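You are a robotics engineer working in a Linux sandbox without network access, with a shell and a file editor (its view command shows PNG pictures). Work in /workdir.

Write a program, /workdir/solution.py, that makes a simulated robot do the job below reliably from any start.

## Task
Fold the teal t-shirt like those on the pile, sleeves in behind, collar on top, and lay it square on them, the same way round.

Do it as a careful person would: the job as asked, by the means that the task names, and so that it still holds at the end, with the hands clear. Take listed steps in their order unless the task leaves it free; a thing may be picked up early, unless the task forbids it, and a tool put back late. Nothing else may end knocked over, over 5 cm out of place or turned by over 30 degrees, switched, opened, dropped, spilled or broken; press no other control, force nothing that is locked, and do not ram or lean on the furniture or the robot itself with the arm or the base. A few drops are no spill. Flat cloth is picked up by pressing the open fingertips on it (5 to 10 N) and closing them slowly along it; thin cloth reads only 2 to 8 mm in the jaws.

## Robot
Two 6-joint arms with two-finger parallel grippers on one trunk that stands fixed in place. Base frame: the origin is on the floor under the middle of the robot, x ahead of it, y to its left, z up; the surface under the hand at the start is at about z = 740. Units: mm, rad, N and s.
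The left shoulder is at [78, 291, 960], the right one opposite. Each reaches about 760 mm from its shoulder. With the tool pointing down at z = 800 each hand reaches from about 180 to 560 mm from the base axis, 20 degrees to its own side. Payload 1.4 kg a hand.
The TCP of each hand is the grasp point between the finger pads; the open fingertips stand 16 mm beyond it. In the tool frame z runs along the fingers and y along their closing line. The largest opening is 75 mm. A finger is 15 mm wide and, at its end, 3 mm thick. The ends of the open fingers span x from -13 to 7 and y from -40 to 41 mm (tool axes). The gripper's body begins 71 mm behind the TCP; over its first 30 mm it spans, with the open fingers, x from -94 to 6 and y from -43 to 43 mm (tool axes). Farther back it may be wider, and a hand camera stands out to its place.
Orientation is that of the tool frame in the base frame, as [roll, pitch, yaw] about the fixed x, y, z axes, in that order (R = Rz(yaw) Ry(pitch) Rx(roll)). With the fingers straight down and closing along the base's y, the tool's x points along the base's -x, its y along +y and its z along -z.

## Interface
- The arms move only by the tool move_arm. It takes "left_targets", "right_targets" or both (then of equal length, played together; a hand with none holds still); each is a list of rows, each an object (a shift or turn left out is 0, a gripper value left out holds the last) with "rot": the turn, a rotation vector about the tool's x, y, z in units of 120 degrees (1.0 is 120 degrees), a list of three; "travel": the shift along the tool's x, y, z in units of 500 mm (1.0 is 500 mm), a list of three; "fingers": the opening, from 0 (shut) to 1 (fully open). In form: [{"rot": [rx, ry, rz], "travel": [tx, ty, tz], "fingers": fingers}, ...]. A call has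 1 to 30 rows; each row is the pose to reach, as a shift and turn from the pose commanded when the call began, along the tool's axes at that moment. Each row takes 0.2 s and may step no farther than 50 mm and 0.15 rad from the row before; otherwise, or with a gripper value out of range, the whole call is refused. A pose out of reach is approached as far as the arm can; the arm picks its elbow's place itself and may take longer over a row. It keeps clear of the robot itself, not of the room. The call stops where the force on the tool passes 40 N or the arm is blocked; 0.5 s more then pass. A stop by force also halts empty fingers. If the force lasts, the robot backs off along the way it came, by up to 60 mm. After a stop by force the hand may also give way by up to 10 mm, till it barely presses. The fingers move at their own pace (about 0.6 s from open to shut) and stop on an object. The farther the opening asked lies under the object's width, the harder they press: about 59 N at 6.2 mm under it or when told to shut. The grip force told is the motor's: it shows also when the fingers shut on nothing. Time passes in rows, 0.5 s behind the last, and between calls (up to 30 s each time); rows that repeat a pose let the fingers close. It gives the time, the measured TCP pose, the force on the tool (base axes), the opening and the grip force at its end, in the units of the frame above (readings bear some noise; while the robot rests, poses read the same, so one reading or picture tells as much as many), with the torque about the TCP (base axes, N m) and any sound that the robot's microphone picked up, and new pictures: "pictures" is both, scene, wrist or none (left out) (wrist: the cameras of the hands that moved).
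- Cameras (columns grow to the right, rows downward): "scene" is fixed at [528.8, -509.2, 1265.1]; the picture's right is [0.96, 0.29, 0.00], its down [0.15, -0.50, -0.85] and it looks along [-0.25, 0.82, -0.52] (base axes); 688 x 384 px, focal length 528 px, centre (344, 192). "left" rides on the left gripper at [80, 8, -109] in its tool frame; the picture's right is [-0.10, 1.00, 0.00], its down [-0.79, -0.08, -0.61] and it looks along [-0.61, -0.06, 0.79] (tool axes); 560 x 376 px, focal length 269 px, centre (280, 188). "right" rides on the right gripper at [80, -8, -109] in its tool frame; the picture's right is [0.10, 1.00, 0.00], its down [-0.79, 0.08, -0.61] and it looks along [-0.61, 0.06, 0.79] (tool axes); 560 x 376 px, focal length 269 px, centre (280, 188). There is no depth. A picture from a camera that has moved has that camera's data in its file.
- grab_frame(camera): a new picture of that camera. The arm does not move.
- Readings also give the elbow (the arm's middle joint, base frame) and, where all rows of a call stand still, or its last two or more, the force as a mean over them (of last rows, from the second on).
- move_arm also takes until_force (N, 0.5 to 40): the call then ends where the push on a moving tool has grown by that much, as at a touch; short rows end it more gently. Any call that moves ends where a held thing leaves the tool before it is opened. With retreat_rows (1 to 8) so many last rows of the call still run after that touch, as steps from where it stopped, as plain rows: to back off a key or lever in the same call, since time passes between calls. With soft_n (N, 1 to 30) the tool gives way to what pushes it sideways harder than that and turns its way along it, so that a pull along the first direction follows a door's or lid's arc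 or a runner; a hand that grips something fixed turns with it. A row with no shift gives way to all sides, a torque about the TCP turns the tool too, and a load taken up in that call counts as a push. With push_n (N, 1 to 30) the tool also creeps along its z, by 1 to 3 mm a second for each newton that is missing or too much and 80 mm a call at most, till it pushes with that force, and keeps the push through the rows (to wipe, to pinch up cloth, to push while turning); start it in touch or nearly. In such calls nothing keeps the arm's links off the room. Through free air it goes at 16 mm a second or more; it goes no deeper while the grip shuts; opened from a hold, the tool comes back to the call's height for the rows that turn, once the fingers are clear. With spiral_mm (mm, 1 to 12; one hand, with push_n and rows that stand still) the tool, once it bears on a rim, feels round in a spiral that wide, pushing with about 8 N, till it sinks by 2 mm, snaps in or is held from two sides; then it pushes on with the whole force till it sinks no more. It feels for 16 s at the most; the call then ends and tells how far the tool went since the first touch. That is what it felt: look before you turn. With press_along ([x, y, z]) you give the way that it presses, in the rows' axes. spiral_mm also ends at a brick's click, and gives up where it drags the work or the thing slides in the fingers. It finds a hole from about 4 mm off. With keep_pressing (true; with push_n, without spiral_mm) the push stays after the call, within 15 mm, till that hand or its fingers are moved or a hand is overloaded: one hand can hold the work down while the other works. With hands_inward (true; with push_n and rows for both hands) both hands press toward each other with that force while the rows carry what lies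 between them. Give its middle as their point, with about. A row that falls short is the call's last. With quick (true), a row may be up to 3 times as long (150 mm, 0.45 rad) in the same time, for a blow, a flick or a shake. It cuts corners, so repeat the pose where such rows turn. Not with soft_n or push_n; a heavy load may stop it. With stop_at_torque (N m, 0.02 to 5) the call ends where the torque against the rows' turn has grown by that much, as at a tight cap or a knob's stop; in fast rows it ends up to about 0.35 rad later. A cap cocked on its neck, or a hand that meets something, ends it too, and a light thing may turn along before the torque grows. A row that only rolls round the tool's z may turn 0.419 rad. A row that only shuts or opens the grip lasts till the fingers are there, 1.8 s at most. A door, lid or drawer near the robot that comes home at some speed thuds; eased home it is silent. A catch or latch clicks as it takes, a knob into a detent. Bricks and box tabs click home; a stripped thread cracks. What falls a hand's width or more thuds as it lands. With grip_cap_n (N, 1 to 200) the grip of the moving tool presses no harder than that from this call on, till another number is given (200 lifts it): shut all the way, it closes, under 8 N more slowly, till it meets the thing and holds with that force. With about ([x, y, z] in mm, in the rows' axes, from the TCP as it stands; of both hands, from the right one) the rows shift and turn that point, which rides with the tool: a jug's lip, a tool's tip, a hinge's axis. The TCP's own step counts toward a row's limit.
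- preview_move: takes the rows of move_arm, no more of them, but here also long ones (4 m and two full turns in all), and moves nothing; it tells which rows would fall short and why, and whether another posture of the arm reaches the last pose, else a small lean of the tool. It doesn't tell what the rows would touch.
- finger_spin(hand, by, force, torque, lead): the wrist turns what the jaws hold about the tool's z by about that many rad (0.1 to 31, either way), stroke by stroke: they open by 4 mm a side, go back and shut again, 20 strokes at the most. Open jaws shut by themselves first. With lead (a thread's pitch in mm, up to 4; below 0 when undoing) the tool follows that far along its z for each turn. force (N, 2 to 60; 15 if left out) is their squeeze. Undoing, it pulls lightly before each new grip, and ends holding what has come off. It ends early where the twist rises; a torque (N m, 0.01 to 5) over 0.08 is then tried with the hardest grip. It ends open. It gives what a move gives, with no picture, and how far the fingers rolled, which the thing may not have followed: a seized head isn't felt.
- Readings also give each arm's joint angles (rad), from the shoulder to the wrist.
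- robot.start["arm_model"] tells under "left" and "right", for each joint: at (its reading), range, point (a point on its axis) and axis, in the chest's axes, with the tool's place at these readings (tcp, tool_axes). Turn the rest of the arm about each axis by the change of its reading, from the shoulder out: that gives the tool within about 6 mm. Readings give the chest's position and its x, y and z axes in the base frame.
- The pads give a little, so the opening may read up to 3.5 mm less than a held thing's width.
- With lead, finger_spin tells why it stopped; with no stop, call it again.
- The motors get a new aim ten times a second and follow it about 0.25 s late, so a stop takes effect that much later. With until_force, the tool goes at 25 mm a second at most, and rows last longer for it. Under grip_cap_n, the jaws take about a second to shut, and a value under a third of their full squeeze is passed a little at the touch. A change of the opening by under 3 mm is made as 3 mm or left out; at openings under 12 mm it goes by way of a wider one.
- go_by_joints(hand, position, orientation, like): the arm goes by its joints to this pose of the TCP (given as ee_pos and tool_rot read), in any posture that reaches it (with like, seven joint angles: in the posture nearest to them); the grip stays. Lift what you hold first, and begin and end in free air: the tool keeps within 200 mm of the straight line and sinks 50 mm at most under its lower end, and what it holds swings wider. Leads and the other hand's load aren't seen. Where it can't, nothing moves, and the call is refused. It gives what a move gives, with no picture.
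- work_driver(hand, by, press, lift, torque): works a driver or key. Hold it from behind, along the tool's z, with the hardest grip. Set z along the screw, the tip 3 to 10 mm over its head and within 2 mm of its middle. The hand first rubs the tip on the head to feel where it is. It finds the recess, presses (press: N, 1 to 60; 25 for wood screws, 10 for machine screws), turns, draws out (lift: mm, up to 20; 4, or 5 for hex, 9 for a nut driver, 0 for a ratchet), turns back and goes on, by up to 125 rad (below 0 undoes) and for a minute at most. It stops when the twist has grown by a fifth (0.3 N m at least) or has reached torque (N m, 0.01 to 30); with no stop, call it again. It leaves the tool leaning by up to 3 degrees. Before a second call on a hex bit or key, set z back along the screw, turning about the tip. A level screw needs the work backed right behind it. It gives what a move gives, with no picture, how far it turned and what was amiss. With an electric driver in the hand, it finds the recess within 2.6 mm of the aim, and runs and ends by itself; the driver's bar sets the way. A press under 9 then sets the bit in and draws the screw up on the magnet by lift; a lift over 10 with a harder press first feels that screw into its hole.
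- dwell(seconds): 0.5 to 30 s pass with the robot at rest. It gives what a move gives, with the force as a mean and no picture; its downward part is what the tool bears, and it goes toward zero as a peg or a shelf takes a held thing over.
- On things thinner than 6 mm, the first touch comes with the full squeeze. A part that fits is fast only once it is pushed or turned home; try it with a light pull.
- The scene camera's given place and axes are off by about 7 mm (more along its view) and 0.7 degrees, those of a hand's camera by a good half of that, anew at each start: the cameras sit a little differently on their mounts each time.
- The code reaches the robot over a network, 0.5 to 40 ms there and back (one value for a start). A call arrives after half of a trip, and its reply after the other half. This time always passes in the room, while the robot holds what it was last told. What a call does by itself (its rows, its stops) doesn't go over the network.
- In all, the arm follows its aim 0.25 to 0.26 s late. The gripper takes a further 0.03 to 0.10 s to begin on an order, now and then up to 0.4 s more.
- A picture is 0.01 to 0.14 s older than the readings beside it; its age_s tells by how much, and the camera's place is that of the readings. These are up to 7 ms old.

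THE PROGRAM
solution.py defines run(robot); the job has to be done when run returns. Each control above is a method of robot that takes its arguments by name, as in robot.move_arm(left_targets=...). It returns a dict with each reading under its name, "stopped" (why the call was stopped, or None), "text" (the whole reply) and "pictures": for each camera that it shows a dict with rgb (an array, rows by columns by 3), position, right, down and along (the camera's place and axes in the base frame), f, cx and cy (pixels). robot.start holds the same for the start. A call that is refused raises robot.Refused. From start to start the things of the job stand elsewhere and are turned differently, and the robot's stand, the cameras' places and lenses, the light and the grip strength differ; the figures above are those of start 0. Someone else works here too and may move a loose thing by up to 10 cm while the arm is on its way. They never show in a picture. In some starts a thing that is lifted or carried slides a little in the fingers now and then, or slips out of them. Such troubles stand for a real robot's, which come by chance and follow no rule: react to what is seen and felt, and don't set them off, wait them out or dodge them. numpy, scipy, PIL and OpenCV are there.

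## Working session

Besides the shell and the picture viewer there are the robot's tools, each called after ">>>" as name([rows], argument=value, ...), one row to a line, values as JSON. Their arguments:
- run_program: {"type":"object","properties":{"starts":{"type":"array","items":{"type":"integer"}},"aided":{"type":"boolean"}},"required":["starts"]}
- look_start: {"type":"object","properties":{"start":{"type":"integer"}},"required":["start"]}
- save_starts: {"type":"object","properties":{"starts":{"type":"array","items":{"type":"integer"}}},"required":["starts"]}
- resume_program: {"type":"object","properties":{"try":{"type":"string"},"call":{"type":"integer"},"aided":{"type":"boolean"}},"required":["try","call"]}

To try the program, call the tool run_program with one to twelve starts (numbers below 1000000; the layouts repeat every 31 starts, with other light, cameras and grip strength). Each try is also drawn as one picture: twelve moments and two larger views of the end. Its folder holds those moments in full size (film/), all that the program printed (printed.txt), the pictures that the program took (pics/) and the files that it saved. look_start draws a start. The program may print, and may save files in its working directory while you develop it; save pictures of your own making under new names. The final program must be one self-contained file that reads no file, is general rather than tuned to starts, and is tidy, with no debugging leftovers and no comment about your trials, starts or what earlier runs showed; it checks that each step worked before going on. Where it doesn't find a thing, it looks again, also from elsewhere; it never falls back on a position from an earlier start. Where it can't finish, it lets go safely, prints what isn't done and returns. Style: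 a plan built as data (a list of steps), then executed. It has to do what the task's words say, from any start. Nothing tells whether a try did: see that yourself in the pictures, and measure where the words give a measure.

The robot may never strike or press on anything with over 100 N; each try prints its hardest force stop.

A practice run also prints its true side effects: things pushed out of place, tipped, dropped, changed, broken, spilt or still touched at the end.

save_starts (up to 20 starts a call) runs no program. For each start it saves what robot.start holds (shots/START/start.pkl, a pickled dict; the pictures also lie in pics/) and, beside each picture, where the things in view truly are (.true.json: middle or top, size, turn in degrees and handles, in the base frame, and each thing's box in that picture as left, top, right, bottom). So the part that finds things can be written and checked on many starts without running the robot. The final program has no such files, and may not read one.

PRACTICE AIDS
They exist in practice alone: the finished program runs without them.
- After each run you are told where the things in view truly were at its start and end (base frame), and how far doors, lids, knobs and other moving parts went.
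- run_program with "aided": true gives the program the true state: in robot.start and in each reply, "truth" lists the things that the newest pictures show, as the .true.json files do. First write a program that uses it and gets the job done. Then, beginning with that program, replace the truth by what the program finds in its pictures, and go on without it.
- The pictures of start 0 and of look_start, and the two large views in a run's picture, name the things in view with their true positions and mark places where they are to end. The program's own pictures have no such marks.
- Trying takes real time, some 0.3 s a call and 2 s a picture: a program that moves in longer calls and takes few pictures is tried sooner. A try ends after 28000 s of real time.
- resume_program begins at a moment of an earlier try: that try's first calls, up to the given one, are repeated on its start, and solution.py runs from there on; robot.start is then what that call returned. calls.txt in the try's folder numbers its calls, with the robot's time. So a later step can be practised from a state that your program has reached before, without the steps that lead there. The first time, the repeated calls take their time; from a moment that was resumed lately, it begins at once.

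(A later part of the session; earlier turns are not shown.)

View /workdir/pics/m.png

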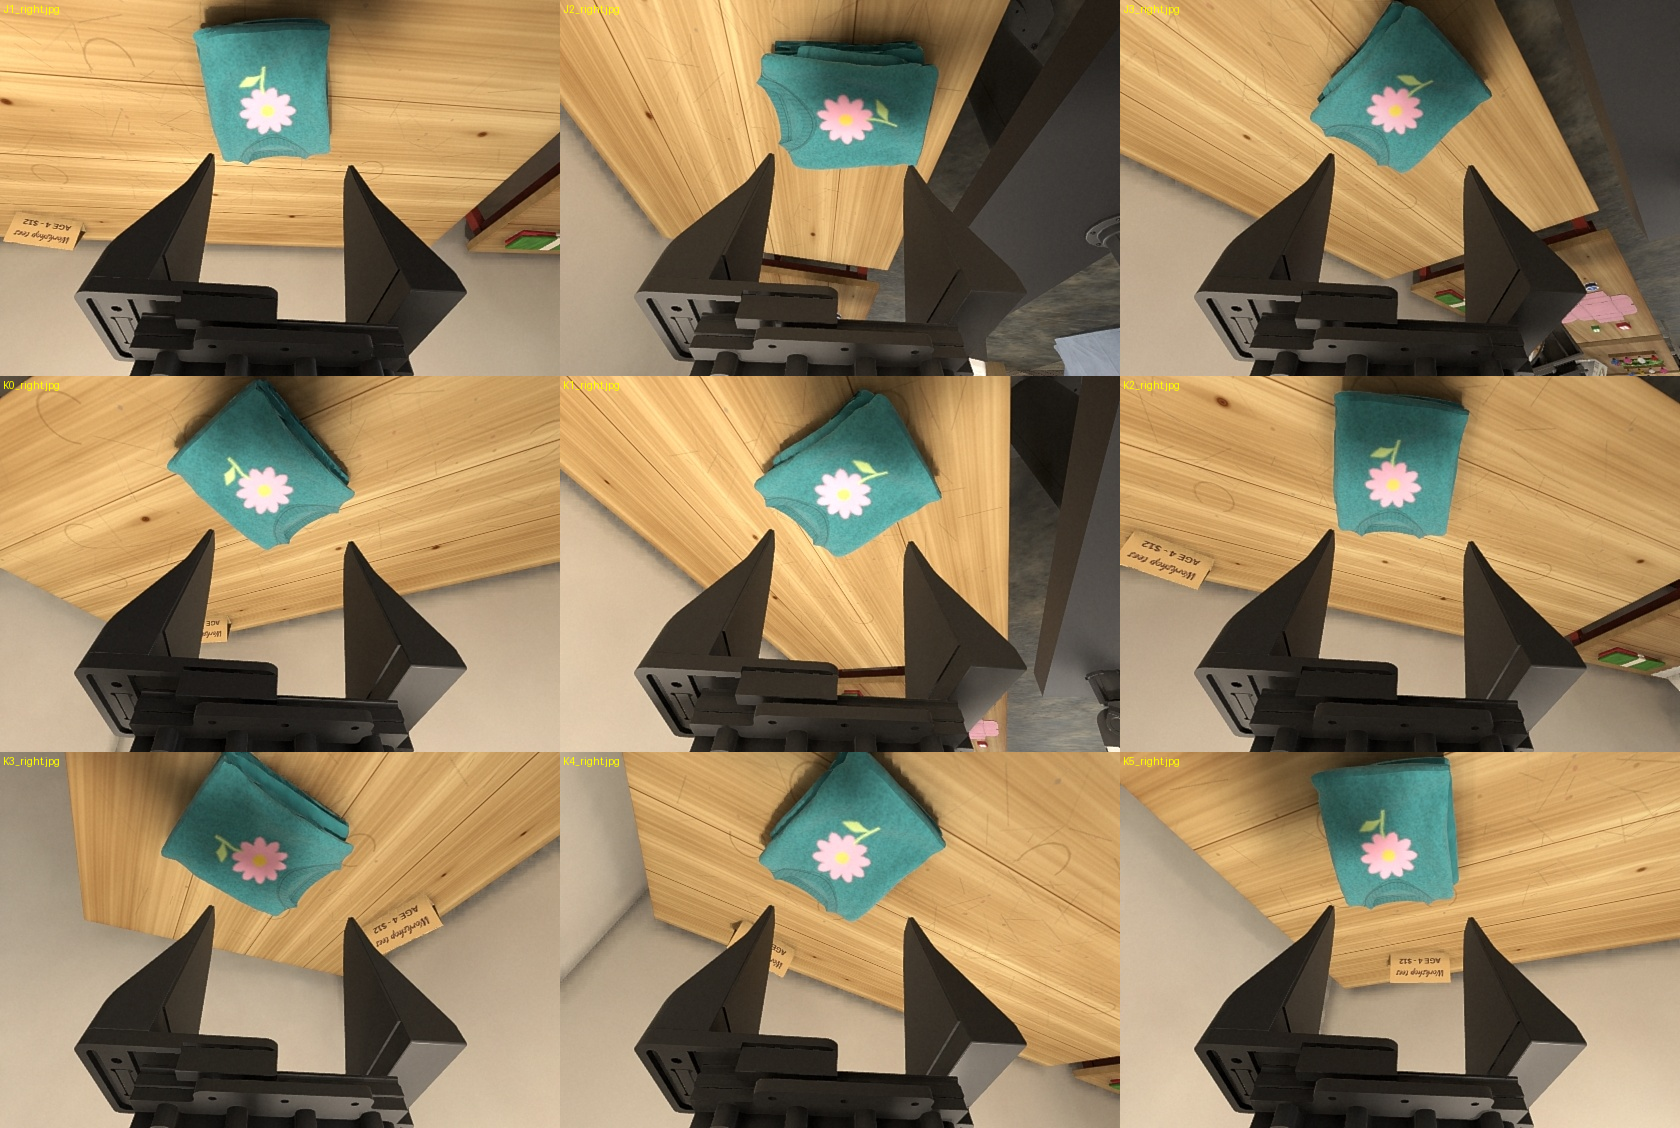

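```bash
cd /workdir; ls; grep -n "Pusher(" p4_push.py; wc -l p*.py; cat mk.py
```

```text
col.py
coldata.pkl
colfit.py
colfit2.py
colfit3.py
cp.py
crop.py
cv.py
dbg.py
dry.py
e10.py
e11.py
e12.py
e13.py
e14.py
e15.py
e16.py
e17.py
e18.py
e19.py
e2.py
e20.py
e21.py
e22.py
e23.py
e24.py
e25.py
e26.py
e27.py
e28.py
e29.py
e3.py
e4.py
e5.py
e6.py
e7.py
e8.py
e9.py
f14.py
f16.py
f18.py
f25.py
f5.py
f8.py
ff.py
fit1.pkl
fit2.pkl
fs.py
ft.py
gg.py
gv.py
gw.py
h1.py
kin.py
ld.py
lg.sh
lib0.py
lib1.py
log.txt
m2.py
mc.py
mk.py
mont.py
old_p4_049.txt
old_p4_055.txt
old_p4_058.txt
old_p5_058.txt
old_p5_060.txt
old_p5_061.txt
ov.py
p1_arm.py
p2_eye.py
p3_move.py
p4_push.py
p5_job.py
pics
rect.py
runs
shots
sl.py
solution.py
sq.py
start0
t1.py
t2.py
t3.py
t4.py
t5.py
t6.py
top.py
tp.sh
tv.py
u1.py
u2.py
v0.py
v1.py
v2.py
v3.py
v4.py
v5.py
v6.py
w1.py
w2.py
w3.py
w4.py
w5.py
w6.py
w7.py
w8.py
x1.py
x2.py
x3.py
x4.py
x5.py
x6.py
x7.py
x8.py
y1.py
y2.py
y3.py
y4.py
z1.py
z10.py
z11.py
z12.py
z13.py
z14.py
z15.py
z16.py
z17.py
z18.py
z2.py
z3.py
z4.py
z5.py
z6.py
z7.py
z8.py
z9.py
14:PUSHERS = Pusher(0, -8, 1.0, 500), Pusher(-30, -22, 0.05, 110), Pusher(30, -22, 0.05, 110)
  250 p1_arm.py
  367 p2_eye.py
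  139 p3_move.py
  126 p4_push.py
  489 p5_job.py
 1371 total
#!/usr/bin/env python3
# mk.py final | [nopics] [last=N] [x=extra.py] [RUNGLOB:STEP ...]
import sys,glob,zlib,base64
src=''.join(open(f).read() for f in sorted(glob.glob('/workdir/p[0-9]_*.py')));a=sys.argv[1:]
if 'final' not in a:
    st=[base64.b64encode(zlib.compress(open(f,'rb').read())).decode() for x in a if ':' in x for f in glob.glob('/workdir/runs/%s/state%s.pkl'%tuple(x.split(':')))]
    last=[x[5:] for x in a if x.startswith('last=')]
    src+=''.join(open(x[2:]).read() for x in a if x.startswith('x='))
    src+='\nSTATES=%r\nPICS=%r\nLAST=%s\n'%(st,'nopics' not in a,last[0] if last else None)+open('/workdir/dbg.py').read();print(len(st),'states')
compile(src,'s','exec');open('/workdir/solution.py','w').write(src)
```

```bash
cd /workdir; cat p4_push.py
```

```text
# ---------------------------------------------------------------- pushing the pile

# The pile slips along the fingers, so it only goes square to the face that is pushed, on a curve that
# depends on where the face is pushed. A face: that way, its distance from the middle, and the tightest
# curve in degrees a mm.
Face = namedtuple('Face', 'way depth bend')
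FROM_RIGHT, FROM_LEFT, FROM_FAR = FACES = Face(90, 98.0, 0.3), Face(-90, 91.0, 0.3), Face(180, 122.0, 0.12)
HALF_SIZE, SPREAD, STANDOFF = np.array([118.0, 95.0]), 105.0, 30.0
# The right hand pushes the lowest shirt with the straight backs of its fingers, tips first. Where the wrist
# can't turn them square to the face, it pushes a short way with the shut fingers held aslant.
Pusher = namedtuple('Pusher', 'slant tilt opening longest')
PUSHERS = Pusher(0, -8, 1.0, 500), Pusher(-30, -22, 0.05, 110), Pusher(30, -22, 0.05, 110)


class Stroke(namedtuple('Stroke', 'start face length swing')):
    """A push of the pile along a steady curve."""

    def box(self, share=1.0):
        swing = share * self.swing
        chord = share * self.length * np.sinc(swing / 360) * toward(self.start.angle + self.face.way + swing / 2)
        return Frame(*(self.start.at(0) + chord)[:2], self.start.angle + swing)

    def shares(self):
        return np.linspace(0, 1, int(self.length / 25) + 2)

    def effort(self):
        return 0.4 + self.length / 300 + 0.4 * (self.swing / self.face.bend / (self.length + 1)) ** 4

    def fingers(self, pusher, share, off, aside, lean):
        """The pushing hand's pose, tilted up to that lean where it has to be; None where it doesn't reach."""
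        box = self.box(share)
        face = box._replace(angle=box.angle + self.face.way)
        point = face.at(-self.face.depth - off, aside - SPREAD ** 2 * np.radians(self.swing) / self.length)
        for tilt in np.arange(pusher.tilt, max(lean, off / 3) + 1, 4):
            pose = pose_at(point, wrap(face.angle + 180 + pusher.slant), tilt)
            if clearances({'right': pose}).min() > CLEARANCE:
                return pose
        return None

    def doable(self, lean):
        """The longest part of the stroke that the hand can make, with its poses and its opening, or None.

        The first and the last pose stand off from the face."""
        for pusher in PUSHERS:
            for aside in (0, -18, 18) if pusher.slant == 0 else (0,):
                poses, part = [self.fingers(pusher, 0, STANDOFF, aside, lean)], None
                for share in self.shares() if poses[0] is not None else ():
                    pushing, leaving = (self.fingers(pusher, share, off, aside, lean) for off in (0, STANDOFF))
                    if pushing is None or leaving is None or share * self.length > pusher.longest:
                        break
                    poses.append(pushing)
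                    if share == 1 or share * self.length > 70:
                        stroke = self._replace(length=share * self.length, swing=share * self.swing)
                        part = stroke, poses + [leaving], pusher.opening
                if part:
                    return part
        return None


def ride(pose, following):
    """How far above its command the right hand pushes on its way from a pose to the following one.

    Joint friction holds it up while the arm stretches, and the pile's drag lifts it when it pushes
    toward its shoulder."""
    def outward(point):
        return (point - ARM_BASE['right'])[:2]

    start, end = (np.linalg.norm(outward(tcp + axes @ WRIST)) for tcp, axes in map(tool_of, (pose, following)))
    friction = 0.018 * (np.linalg.norm(outward(pose[:3])) - 215) * (1 if end >= start else -1) - 1
    return friction + 13 * max(0, np.cos(np.radians(pose[3] - bearing(outward(pose[:3]))))) ** 2


def miss(box, goal, tolerance):
    """How far a frame is from a goal, in units of the tolerance along it, across it and in heading."""
    return np.linalg.norm(np.r_[goal.to_local(box.at(0)), box.angle - goal.angle] / tolerance)


def room_between(one, other):
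    """The gap between two folded shirts with these middles, below zero where they overlap."""
    gaps = []
    for box, neighbour in ((one, other), (other, one)):
        corners = box.to_local(neighbour.to_world(HALF_SIZE * [(1, 1), (1, -1), (-1, -1), (-1, 1)]))
        gaps += list(np.maximum(corners.min(0), -corners.max(0)) - HALF_SIZE)
    return max(gaps)


def closing_strokes(start, goal, tolerance):
    """For each face that lies away from a goal, the stroke that ends nearest to the goal."""
    chord = start.to_local(goal.at(0))
    distance = np.linalg.norm(chord) + 1e-3
    weights = np.array([np.radians(distance / 2) / tolerance[0], 1 / tolerance[2]]) ** 2
    for face in FACES:
        course, most = wrap(bearing(chord) - face.way), face.bend * distance
        swing = np.clip(np.average([2 * course, goal.angle - start.angle], weights=weights), -most, most)
        if abs(course) < 60:
            yield Stroke(start, face, distance * np.cos(np.radians(course - swing / 2)) / np.sinc(swing / 360), swing)


def next_stroke(start, goal, tolerance, obstacle, lean):
    """The first stroke of the easiest way to a goal that keeps clear of the obstacle, as doable() gives it.

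    None where no stroke is of use."""
    def cost(strokes):
        return 2 * max(miss(strokes[-1].box(), goal, tolerance), 0.4) + sum(stroke.effort() for stroke in strokes)

    def clear(strokes):
        boxes = (stroke.box(share) for stroke in strokes for share in stroke.shares()[1:])
        return obstacle is None or all(room_between(box, obstacle) > 8 for box in boxes)

    pulls = [[Stroke(start, FROM_FAR, length, bend * length)]
             for length in (40, 80, 120) for bend in (0, FROM_FAR.bend)]
    ways = []
    for pull in [[]] + pulls:
        box = pull[0].box() if pull else start
        curves = [Stroke(box, face, length, share * face.bend * length) for face in (FROM_RIGHT, FROM_LEFT)
                  for length in range(60, 340, 30) for share in np.linspace(-1, 1, 21)]
        ways += [pull + [last] for last in closing_strokes(box, goal, tolerance)]
        ways += [pull + [curve, last] for curve in curves for last in closing_strokes(curve.box(), goal, tolerance)]
    for strokes in filter(clear, sorted(ways, key=cost)[:400]):
        if cost(strokes) > 2 * miss(start, goal, tolerance):
            break
        if all(stroke.doable(lean) for stroke in strokes):
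            return strokes[0].doable(lean)
    return None
```

```bash
cd /workdir; sed -i 's/Pusher(-30, -22, 0.05, 110), Pusher(30, -22, 0.05, 110)/Pusher(-30, -14, 0.05, 110), Pusher(30, -14, 0.05, 110)/' p4_push.py; grep -n "PUSHERS =" p4_push.py; cat p1_arm.py p3_move.py
```

```text
14:PUSHERS = Pusher(0, -8, 1.0, 500), Pusher(-30, -14, 0.05, 110), Pusher(30, -14, 0.05, 110)
"""Fold a t-shirt like those on the pile and lay it square on them.

The shirt lies face up. Each fold is made by pinching the fold line with both hands, lifting it and
laying it down over the hanging flap, which so ends up behind. As only the right hand reaches the
pile, that hand slides the folded shirt ahead and pushes the pile in front of it. Both hands draw the
shirt onto the pile by its folded edge, and the right hand pushes the pile back to its place.

Units are mm and degrees. A hand's pose is [x, y, z, yaw, tilt, roll]: the place of its fingertips,
its heading, and how far the fingers lean toward that heading and to the left of it.
On a shirt, u runs from the hem to the collar and v from its middle line to the left.
"""
import re
from collections import namedtuple
from contextlib import suppress
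from itertools import accumulate

import cv2
import numpy as np
from scipy.optimize import least_squares
from scipy.spatial.transform import Rotation

TABLE = 740.0
UP = np.array([0.0, 0.0, 1.0])
HANDS = ('left', 'right')


class Trouble(Exception):
    """A step did not work and can't be put right."""


# ---------------------------------------------------------------- geometry

def toward(angle):
    return np.array([np.cos(np.radians(angle)), np.sin(np.radians(angle)), 0.0])


def bearing(vector):
    return np.degrees(np.arctan2(vector[1], vector[0]))


def wrap(angle):
    return (angle + 180) % 360 - 180


def turn(rotation_vector):
    return Rotation.from_rotvec(np.radians(rotation_vector)).as_matrix()


def turn_between(start, end):
    return np.degrees(Rotation.from_matrix(end @ start.T).as_rotvec())


class Frame(namedtuple('Frame', 'x y angle')):
    """Axes u and v that lie on the table."""

    def at(self, u, v=0.0, height=0.0):
        return np.array([self.x, self.y, TABLE + height]) + u * toward(self.angle) + v * toward(self.angle + 90)

    def axes(self):
        return np.array([toward(self.angle)[:2], toward(self.angle + 90)[:2]])

    def to_world(self, points):
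        return np.asarray(points) @ self.axes() + [self.x, self.y]

    def to_local(self, points):
        return (np.asarray(points)[..., :2] - [self.x, self.y]) @ self.axes().T


# ---------------------------------------------------------------- the arms' build

ARM_BASE = {'left': np.array([60.0, 300.0, 960.0]), 'right': np.array([60.0, -300.0, 960.0])}
UPPER_ARM, FOREARM, ELBOW_KINK, WRIST_LINK = 264.0, 252.2, 0.24, 74.0
FINGERTIP = np.array([-3.0, 0.0, 16.0])
WRIST = np.array([-44.0, 0.0, -166.4])
CAMERA = np.array([80.0, 0.0, -109.0])
FINGERS_DOWN = np.diag([-1.0, 1.0, -1.0])
# Balls that cover an arm: link (tool, wrist, forearm, upper arm), centre in the link's axes, radius.
BALLS = np.array([
    [0, -4, 37, 1, 22], [0, -4, -37, 1, 22], [0, -81, 52, -60, 26], [0, -81, -52, -60, 26],
    [0, -1, 59, -54, 19], [0, -1, -59, -54, 19], [0, -43, 0, -155, 43], [0, 90, 0, -121, 21],
    [1, -3, 0, -9, 46], [1, -66, 0, -4, 49], [1, -2, 0, -69, 61],
    [2, -8, 0, 221, 55], [2, -24, 0, 163, 46], [2, -51, 0, 25, 93], [3, 3, 0, 172, 55]], float)
HAND_BALLS = 11
CLEARANCE = 15.0


def pose_at(point, yaw, tilt=0.0, roll=0.0):
    return np.r_[point, yaw, tilt, roll].astype(float)


def raised(poses, height):
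    return {hand: pose + np.r_[height * UP, 0, 0, 0] for hand, pose in poses.items()}


def apart(poses, distance):
    """The poses shifted each to its hand's own side."""
    return {hand: pose + [0, np.sign(ARM_BASE[hand][1]) * distance, 0, 0, 0, 0] for hand, pose in poses.items()}


def tool_of(pose):
    """The TCP and the tool's axes for a pose."""
    axes = Rotation.from_euler('ZXY', [pose[3], pose[5], -pose[4]], degrees=True).as_matrix() @ FINGERS_DOWN
    return pose[:3] - axes @ FINGERTIP, axes


def pose_of(tcp, axes):
    yaw, roll, pitch = Rotation.from_matrix(axes @ FINGERS_DOWN).as_euler('ZXY', degrees=True)
    return pose_at(tcp + axes @ FINGERTIP, yaw, -pitch, roll)


class Posture:
    """How an arm stands when its tool is at a given place."""

    def __init__(self, hand, tcp, axes):
        wrist, base = tcp + axes @ WRIST, ARM_BASE[hand]
        out = toward(bearing(wrist - base))
        across = np.array([-out[1], out[0], 0.0])

        def link(origin, lean):
            sin, cos = np.sin(lean), np.cos(lean)
            return np.array([out * cos - UP * sin, across, out * sin + UP * cos, origin]).T

        pitch = np.arctan2(axes[:, 2] @ out, axes[2, 2]) % (2 * np.pi)
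        last = link(wrist, pitch)
        shoulder, knuckle = base + 20 * out, wrist - WRIST_LINK * last[:, 2]
        span = knuckle - shoulder
        length = np.linalg.norm(span)
        bend = np.arccos(np.clip((length ** 2 - UPPER_ARM ** 2 - FOREARM ** 2) / (2 * UPPER_ARM * FOREARM), -1, 1))
        lean = np.arctan2(span @ out, span[2]) - np.arctan2(FOREARM * np.sin(bend), UPPER_ARM + FOREARM * np.cos(bend))
        upper = link(shoulder, lean)
        elbow = shoulder + UPPER_ARM * upper[:, 2]
        spin = np.arctan2(np.linalg.det([last[:, 0], axes[:, 0], axes[:, 2]]), last[:, 0] @ axes[:, 0])
        self.links = np.array([np.c_[axes, tcp], last, link(elbow, lean + bend), upper])
        self.joints = [(UP, base), (across, shoulder), (across, elbow), (across, knuckle),
                       (last[:, 0], wrist), (axes[:, 2], wrist)]
        self.slack = min(UPPER_ARM + FOREARM - length, 200 * min(
            lean + 1.5, 3.05 - bend - ELBOW_KINK, 1.536 - abs(pitch - lean - bend - ELBOW_KINK),
            1.53 - abs(np.arcsin(axes[:, 2] @ across)), 2.06 - abs(spin)))

    def balls(self):
        return np.einsum('kij,kj->ki', self.links[BALLS[:, 0].astype(int)], np.c_[BALLS[:, 1:4], np.ones(len(BALLS))])


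def clearances(poses):
    """Room left to the joints' ends, the trunk, the table and the other arm."""
    room, balls, radius = [], [], BALLS[:, 4]
    for hand, pose in poses.items():
        posture = Posture(hand, *tool_of(pose))
        balls.append(posture.balls())
        x, y, z = balls[-1][:HAND_BALLS].T
        outside = np.c_[x - 154, abs(y) - 427, z - 854]
        beam = np.linalg.norm(np.maximum(outside, 0), axis=1) + np.minimum(outside.max(1), 0)
        column = np.linalg.norm([x - 44, abs(y) - 300, np.maximum(z - 968, 0)], axis=0) - 63
        room += [posture.slack, (np.minimum(beam, column) - radius[:HAND_BALLS]).min(),
                 (z - radius[:HAND_BALLS])[2:].min() - TABLE + 40]
    if len(balls) == 2:
        room.append((np.linalg.norm(balls[0][:, None] - balls[1], axis=-1) - radius - radius[:, None]).min() + 11)
    return np.array(room)


def make_room(poses, others, shift=False, guess=None, level=False):
    """The nearest poses that leave room, and the change made.

    The hands are turned; with shift they are also moved, and with level they keep their roll."""
    hands = list(poses)
    wanted = np.array([poses[hand] for hand in hands])
    first = 0 if shift else 3
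    weights = np.tile([0.03, 0.03, 0.03, 0.2, 0.1, 3.0 if level else 0.15][first:], len(hands))

    def changed(change):
        return dict(zip(hands, wanted + np.pad(change.reshape(len(hands), -1), ((0, 0), (first, 0)))))

    def lack(change):
        return np.minimum(clearances({**others, **changed(change)}) - CLEARANCE, 0)

    change = np.zeros(len(weights))
    if lack(change).any():
        offset = 5.0  # keeps the solver's first steps from being tiny
        change = least_squares(lambda x: np.r_[weights * (x - offset), lack(x - offset)],
                               (change if guess is None else guess) + offset,
                               xtol=1e-3, ftol=1e-3, max_nfev=30).x - offset
    return changed(change), change


# ---------------------------------------------------------------- how far the readings are off

SEAT_SHIFT, SEAT_TURN = 2.6, 0.2


def _swing(axis, pivot, point):
    return np.r_[np.radians(np.cross(axis, point - pivot)), axis]


def _slide(direction):
    return np.r_[direction, 0.0, 0.0, 0.0]


def error_modes(hand, tcp, axes, point, camera=False):
    """Ways in which an arm differs from its readings, each at its usual size.

    A column tells how a point that rides on the tool shifts and turns. The first is the arm's flex
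    under its own weight; then come offsets of the joints and the base, slow drifts across the table,
    and the seat of the camera."""
    joints = Posture(hand, tcp, axes).joints
    home = ARM_BASE[hand] + [420.0, 0.0, -170.0]
    home_joints = Posture(hand, home, FINGERS_DOWN).joints

    def flex(index, load):
        axis, pivot = joints[index]
        return _swing(axis, pivot, point) * (np.cross(UP, load - pivot) @ axis) / 300

    mass = tcp - 100 * axes[:, 2]
    modes = [0.56 * flex(1, joints[2][1]) + 0.33 * flex(2, mass) + 1.08 * flex(3, mass) + 2.34 * flex(4, mass)
             + _swing(np.array([0.0, -0.5, 0.0]), ARM_BASE[hand], point) + _slide([2.0, 0.0, -2.0])]
    modes += [0.35 * flex(3, mass), 0.5 * flex(4, mass)]
    for size, joint, at_home in zip((0.4, 0.4, 0.3, 2.2, 2.0, 2.0), joints, home_joints):
        modes.append(size * (_swing(*joint, point) - _slide(_swing(*at_home, home)[:3])))
    for axis in np.eye(3):
        modes += [3 * _slide(axis), 0.3 * _swing(axis, ARM_BASE[hand], point), 0.3 * _swing(axis, tcp, point)]
        for distance in (tcp - [420.0, 0.0, 950.0]) / 200:
            modes += [0.12 * distance * _swing(axis, tcp, point), 1.2 * distance * _slide(axis)]
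    modes += [camera * SEAT_SHIFT * _slide(axis) for axis in axes.T]
    modes += [camera * SEAT_TURN * _swing(axis, point, point) for axis in axes.T]
    return np.array(modes).T


MODES = 42
SCENE_MODES = np.diag([5.0, 5.0, 5.0, 0.45, 0.45, 0.45])
UNKNOWNS = {'left': slice(0, MODES), 'right': slice(MODES, 2 * MODES), 'scene': slice(2 * MODES, 2 * MODES + 6)}


class Calibration:
    """A Gaussian belief about the errors of both arms and of the scene camera."""

    def __init__(self):
        self.mean = np.zeros(2 * MODES + 6)
        self.precision = np.eye(len(self.mean))
        for flex in (0, MODES):
            self.mean[flex], self.precision[flex, flex] = 1.0, 50.0

    def observe(self, jacobian, values, noise):
        self.precision = self.precision + jacobian.T @ jacobian / noise ** 2
        misses = values - jacobian @ self.mean
        self.mean = self.mean + np.linalg.solve(self.precision, jacobian.T @ misses / noise ** 2)

    def adjust(self, hand, pose, sign):
        """The true pose for one that is read (sign 1), or the reading for a true one (sign -1)."""
        tcp, axes = tool_of(pose)
        error = sign * error_modes(hand, tcp, axes, tcp) @ self.mean[UNKNOWNS[hand]]
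        return pose_of(tcp + error[:3], turn(error[3:]) @ axes)


# ---------------------------------------------------------------- moving

ROW_SHIFT, ROW_TURN, ROWS_PER_CALL = 49.0, 8.45, 30
HOVER, FULL_GAP, DESCENT_LAG = 22.0, 75.0, 4.0
SHORTFALL = re.compile(r'(left|right) hand out of reach.*?row (\d+).*?short by ([\d.]+) mm and ([\d.]+) rad')


class Arms:
    """Moves the hands through true poses, allowing for the arms' errors and for how they trail."""

    def __init__(self, robot):
        self.robot, self.reply = robot, robot.start
        self.calibration = Calibration()
        self.command = {hand: self.reading(hand) for hand in HANDS}
        self.lag = {hand: np.zeros(6) for hand in HANDS}

    def reading(self, hand):
        return pose_of(*read_tool(self.reply, hand))

    def pose(self, hand):
        return self.calibration.adjust(hand, self.reading(hand), 1)

    def gap(self, hand):
        return self.reply[hand + '_finger_gap']

    def views(self):
        return [View(name, self.reply) for name in self.reply.get('pictures') or {}]

    def trim(self, hands):
        """Takes the hands' present lag behind their command into the moves that follow."""
        for hand in hands:
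            self.lag[hand] = self.reading(hand) - self.command[hand]

    def others(self, hands):
        return {hand: pose for hand, pose in self.command.items() if hand not in hands}

    def move(self, *keys, step=25.0, shift=False, level=False, hold=0, **options):
        """Goes through the keys, each a pose for the same hands. Tells whether it got to the last."""
        hands = list(keys[0])
        others, change = self.others(hands), None
        path, last = [{hand: self.command[hand] for hand in hands}], self.command
        for key in keys:
            key = {hand: self.calibration.adjust(hand, key[hand], -1) - self.lag[hand] for hand in hands}
            key = make_room(key, others, shift, level=level)[0]
            ways = np.array([key[hand] - last[hand] for hand in hands])
            length, angle = np.linalg.norm(ways.reshape(-1, 2, 3), axis=2).max(0)
            count = int(max(length / step, angle / 7.5)) + 1
            for share in np.arange(1, count + 1) / count:
                poses = {hand: last[hand] + share * way for hand, way in zip(hands, ways)}
                poses, change = make_room(poses, others, shift, change, level)
                path += split_step(path[-1], poses)
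            last = key
        return self.play(path[1:] + path[-1:] * hold, **options)

    def grip(self, hands, opening, **options):
        return self.play([{hand: self.command[hand] for hand in hands}], fingers=opening, **options)

    def play(self, path, fingers=None, pictures=None, **options):
        for first in range(0, len(path), ROWS_PER_CALL):
            part = path[first:first + ROWS_PER_CALL]
            call = {hand + '_targets': [row(self.command[hand], poses[hand], fingers) for poses in part]
                    for hand in part[0]}
            if pictures and first + ROWS_PER_CALL >= len(path):
                call['pictures'] = pictures
            self.reply = self.robot.move_arm(**call, **options)
            if self.reply['stopped'] or 'out of reach' in self.reply['text']:
                self.command.update(self.cut_short(part))
                return False
            self.command.update(part[-1])
        return True

    def cut_short(self, path):
        """The command left by a call that ended early: as measured, or as near a row out of reach as the arm got."""
        shortfalls = SHORTFALL.findall(self.reply['text'])
        if self.reply['stopped'] or not shortfalls:
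            return {hand: self.reading(hand) for hand in path[0]}
        poses = dict(path[min(int(number) for _, number, _, _ in shortfalls) - 1])
        for hand, _, length, angle in shortfalls:
            ways = (self.reading(hand) - poses[hand]).reshape(2, 3)
            shares = [float(length), np.degrees(float(angle))] / (np.linalg.norm(ways, axis=1) + 1e-6)
            poses[hand] = poses[hand] + (ways * np.minimum(shares, 1)[:, None]).ravel()
        return poses

    def check_command(self, hand):
        """After a free descent: puts the command's height right if the reading is unusually far from it."""
        drift = self.reading(hand)[2] - self.command[hand][2] - DESCENT_LAG
        if abs(drift) > 8:
            self.command.update(raised({hand: self.command[hand]}, drift))

    def travel(self, *keys, **options):
        """A move through free air, which may give way to the robot itself."""
        for hand in keys[0]:
            self.lag[hand] = np.zeros(6)
        return self.move(*keys, step=45.0, shift=True, **options)

    def set_down(self, poses, depth):
        """Presses the fingertips on these places by aiming so deep below them."""
        self.move(raised(poses, HOVER), step=14.0, level=True, hold=1)
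        self.trim(poses)
        return self.move(raised(poses, -depth), step=14.0, level=True, hold=1)

    def let_go(self, hands, back=30.0, rise=90.0):
        """Opens the fingers a little and draws them out of the cloth along their length."""
        self.grip(hands, min(1.0, max(0.3, *(self.gap(hand) / FULL_GAP for hand in hands))))
        drawn = {}
        for hand in hands:
            pose = self.calibration.adjust(hand, self.command[hand] + self.lag[hand], 1)
            drawn[hand] = pose - np.r_[back * tool_of(pose)[1][:, 2], 0, 0, 0]
        self.move(drawn, step=20.0)
        self.move(raised(drawn, rise), step=40.0, shift=True)


def row(start, pose, fingers):
    (origin, axes), (tcp, turned) = tool_of(start), tool_of(pose)
    target = {'travel': ((tcp - origin) @ axes / 500).tolist(),
              'rot': (turn_between(axes, turned) @ axes / 120).tolist()}
    return target if fingers is None else {**target, 'fingers': float(fingers)}


def split_step(start, end):
    """The poses from start to end in steps that one row may take."""
    size = 0.0
    for hand in end:
        (origin, axes), (tcp, turned) = tool_of(start[hand]), tool_of(end[hand])
        length, angle = np.linalg.norm([tcp - origin, turn_between(axes, turned)], axis=1)
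        size = max(size, length / ROW_SHIFT, angle / ROW_TURN)
    count = 1 if size < 1 else int(1.2 * size) + 1
    return [{hand: start[hand] + (end[hand] - start[hand]) * (index + 1) / count for hand in end}
            for index in range(count)]


def viewpoint(spot, yaw, distance=300.0, height=380.0):
    """The pose from which a hand's camera has a spot in the part of its picture that the fingers leave free."""
    pose = pose_at(np.zeros(3), yaw, np.degrees(np.arctan2(distance, height)) - 19)
    camera = np.r_[spot[:2], TABLE + height] - distance * toward(yaw)
    pose[:3] = camera - tool_of(pose)[1] @ (CAMERA - FINGERTIP)
    return pose
```

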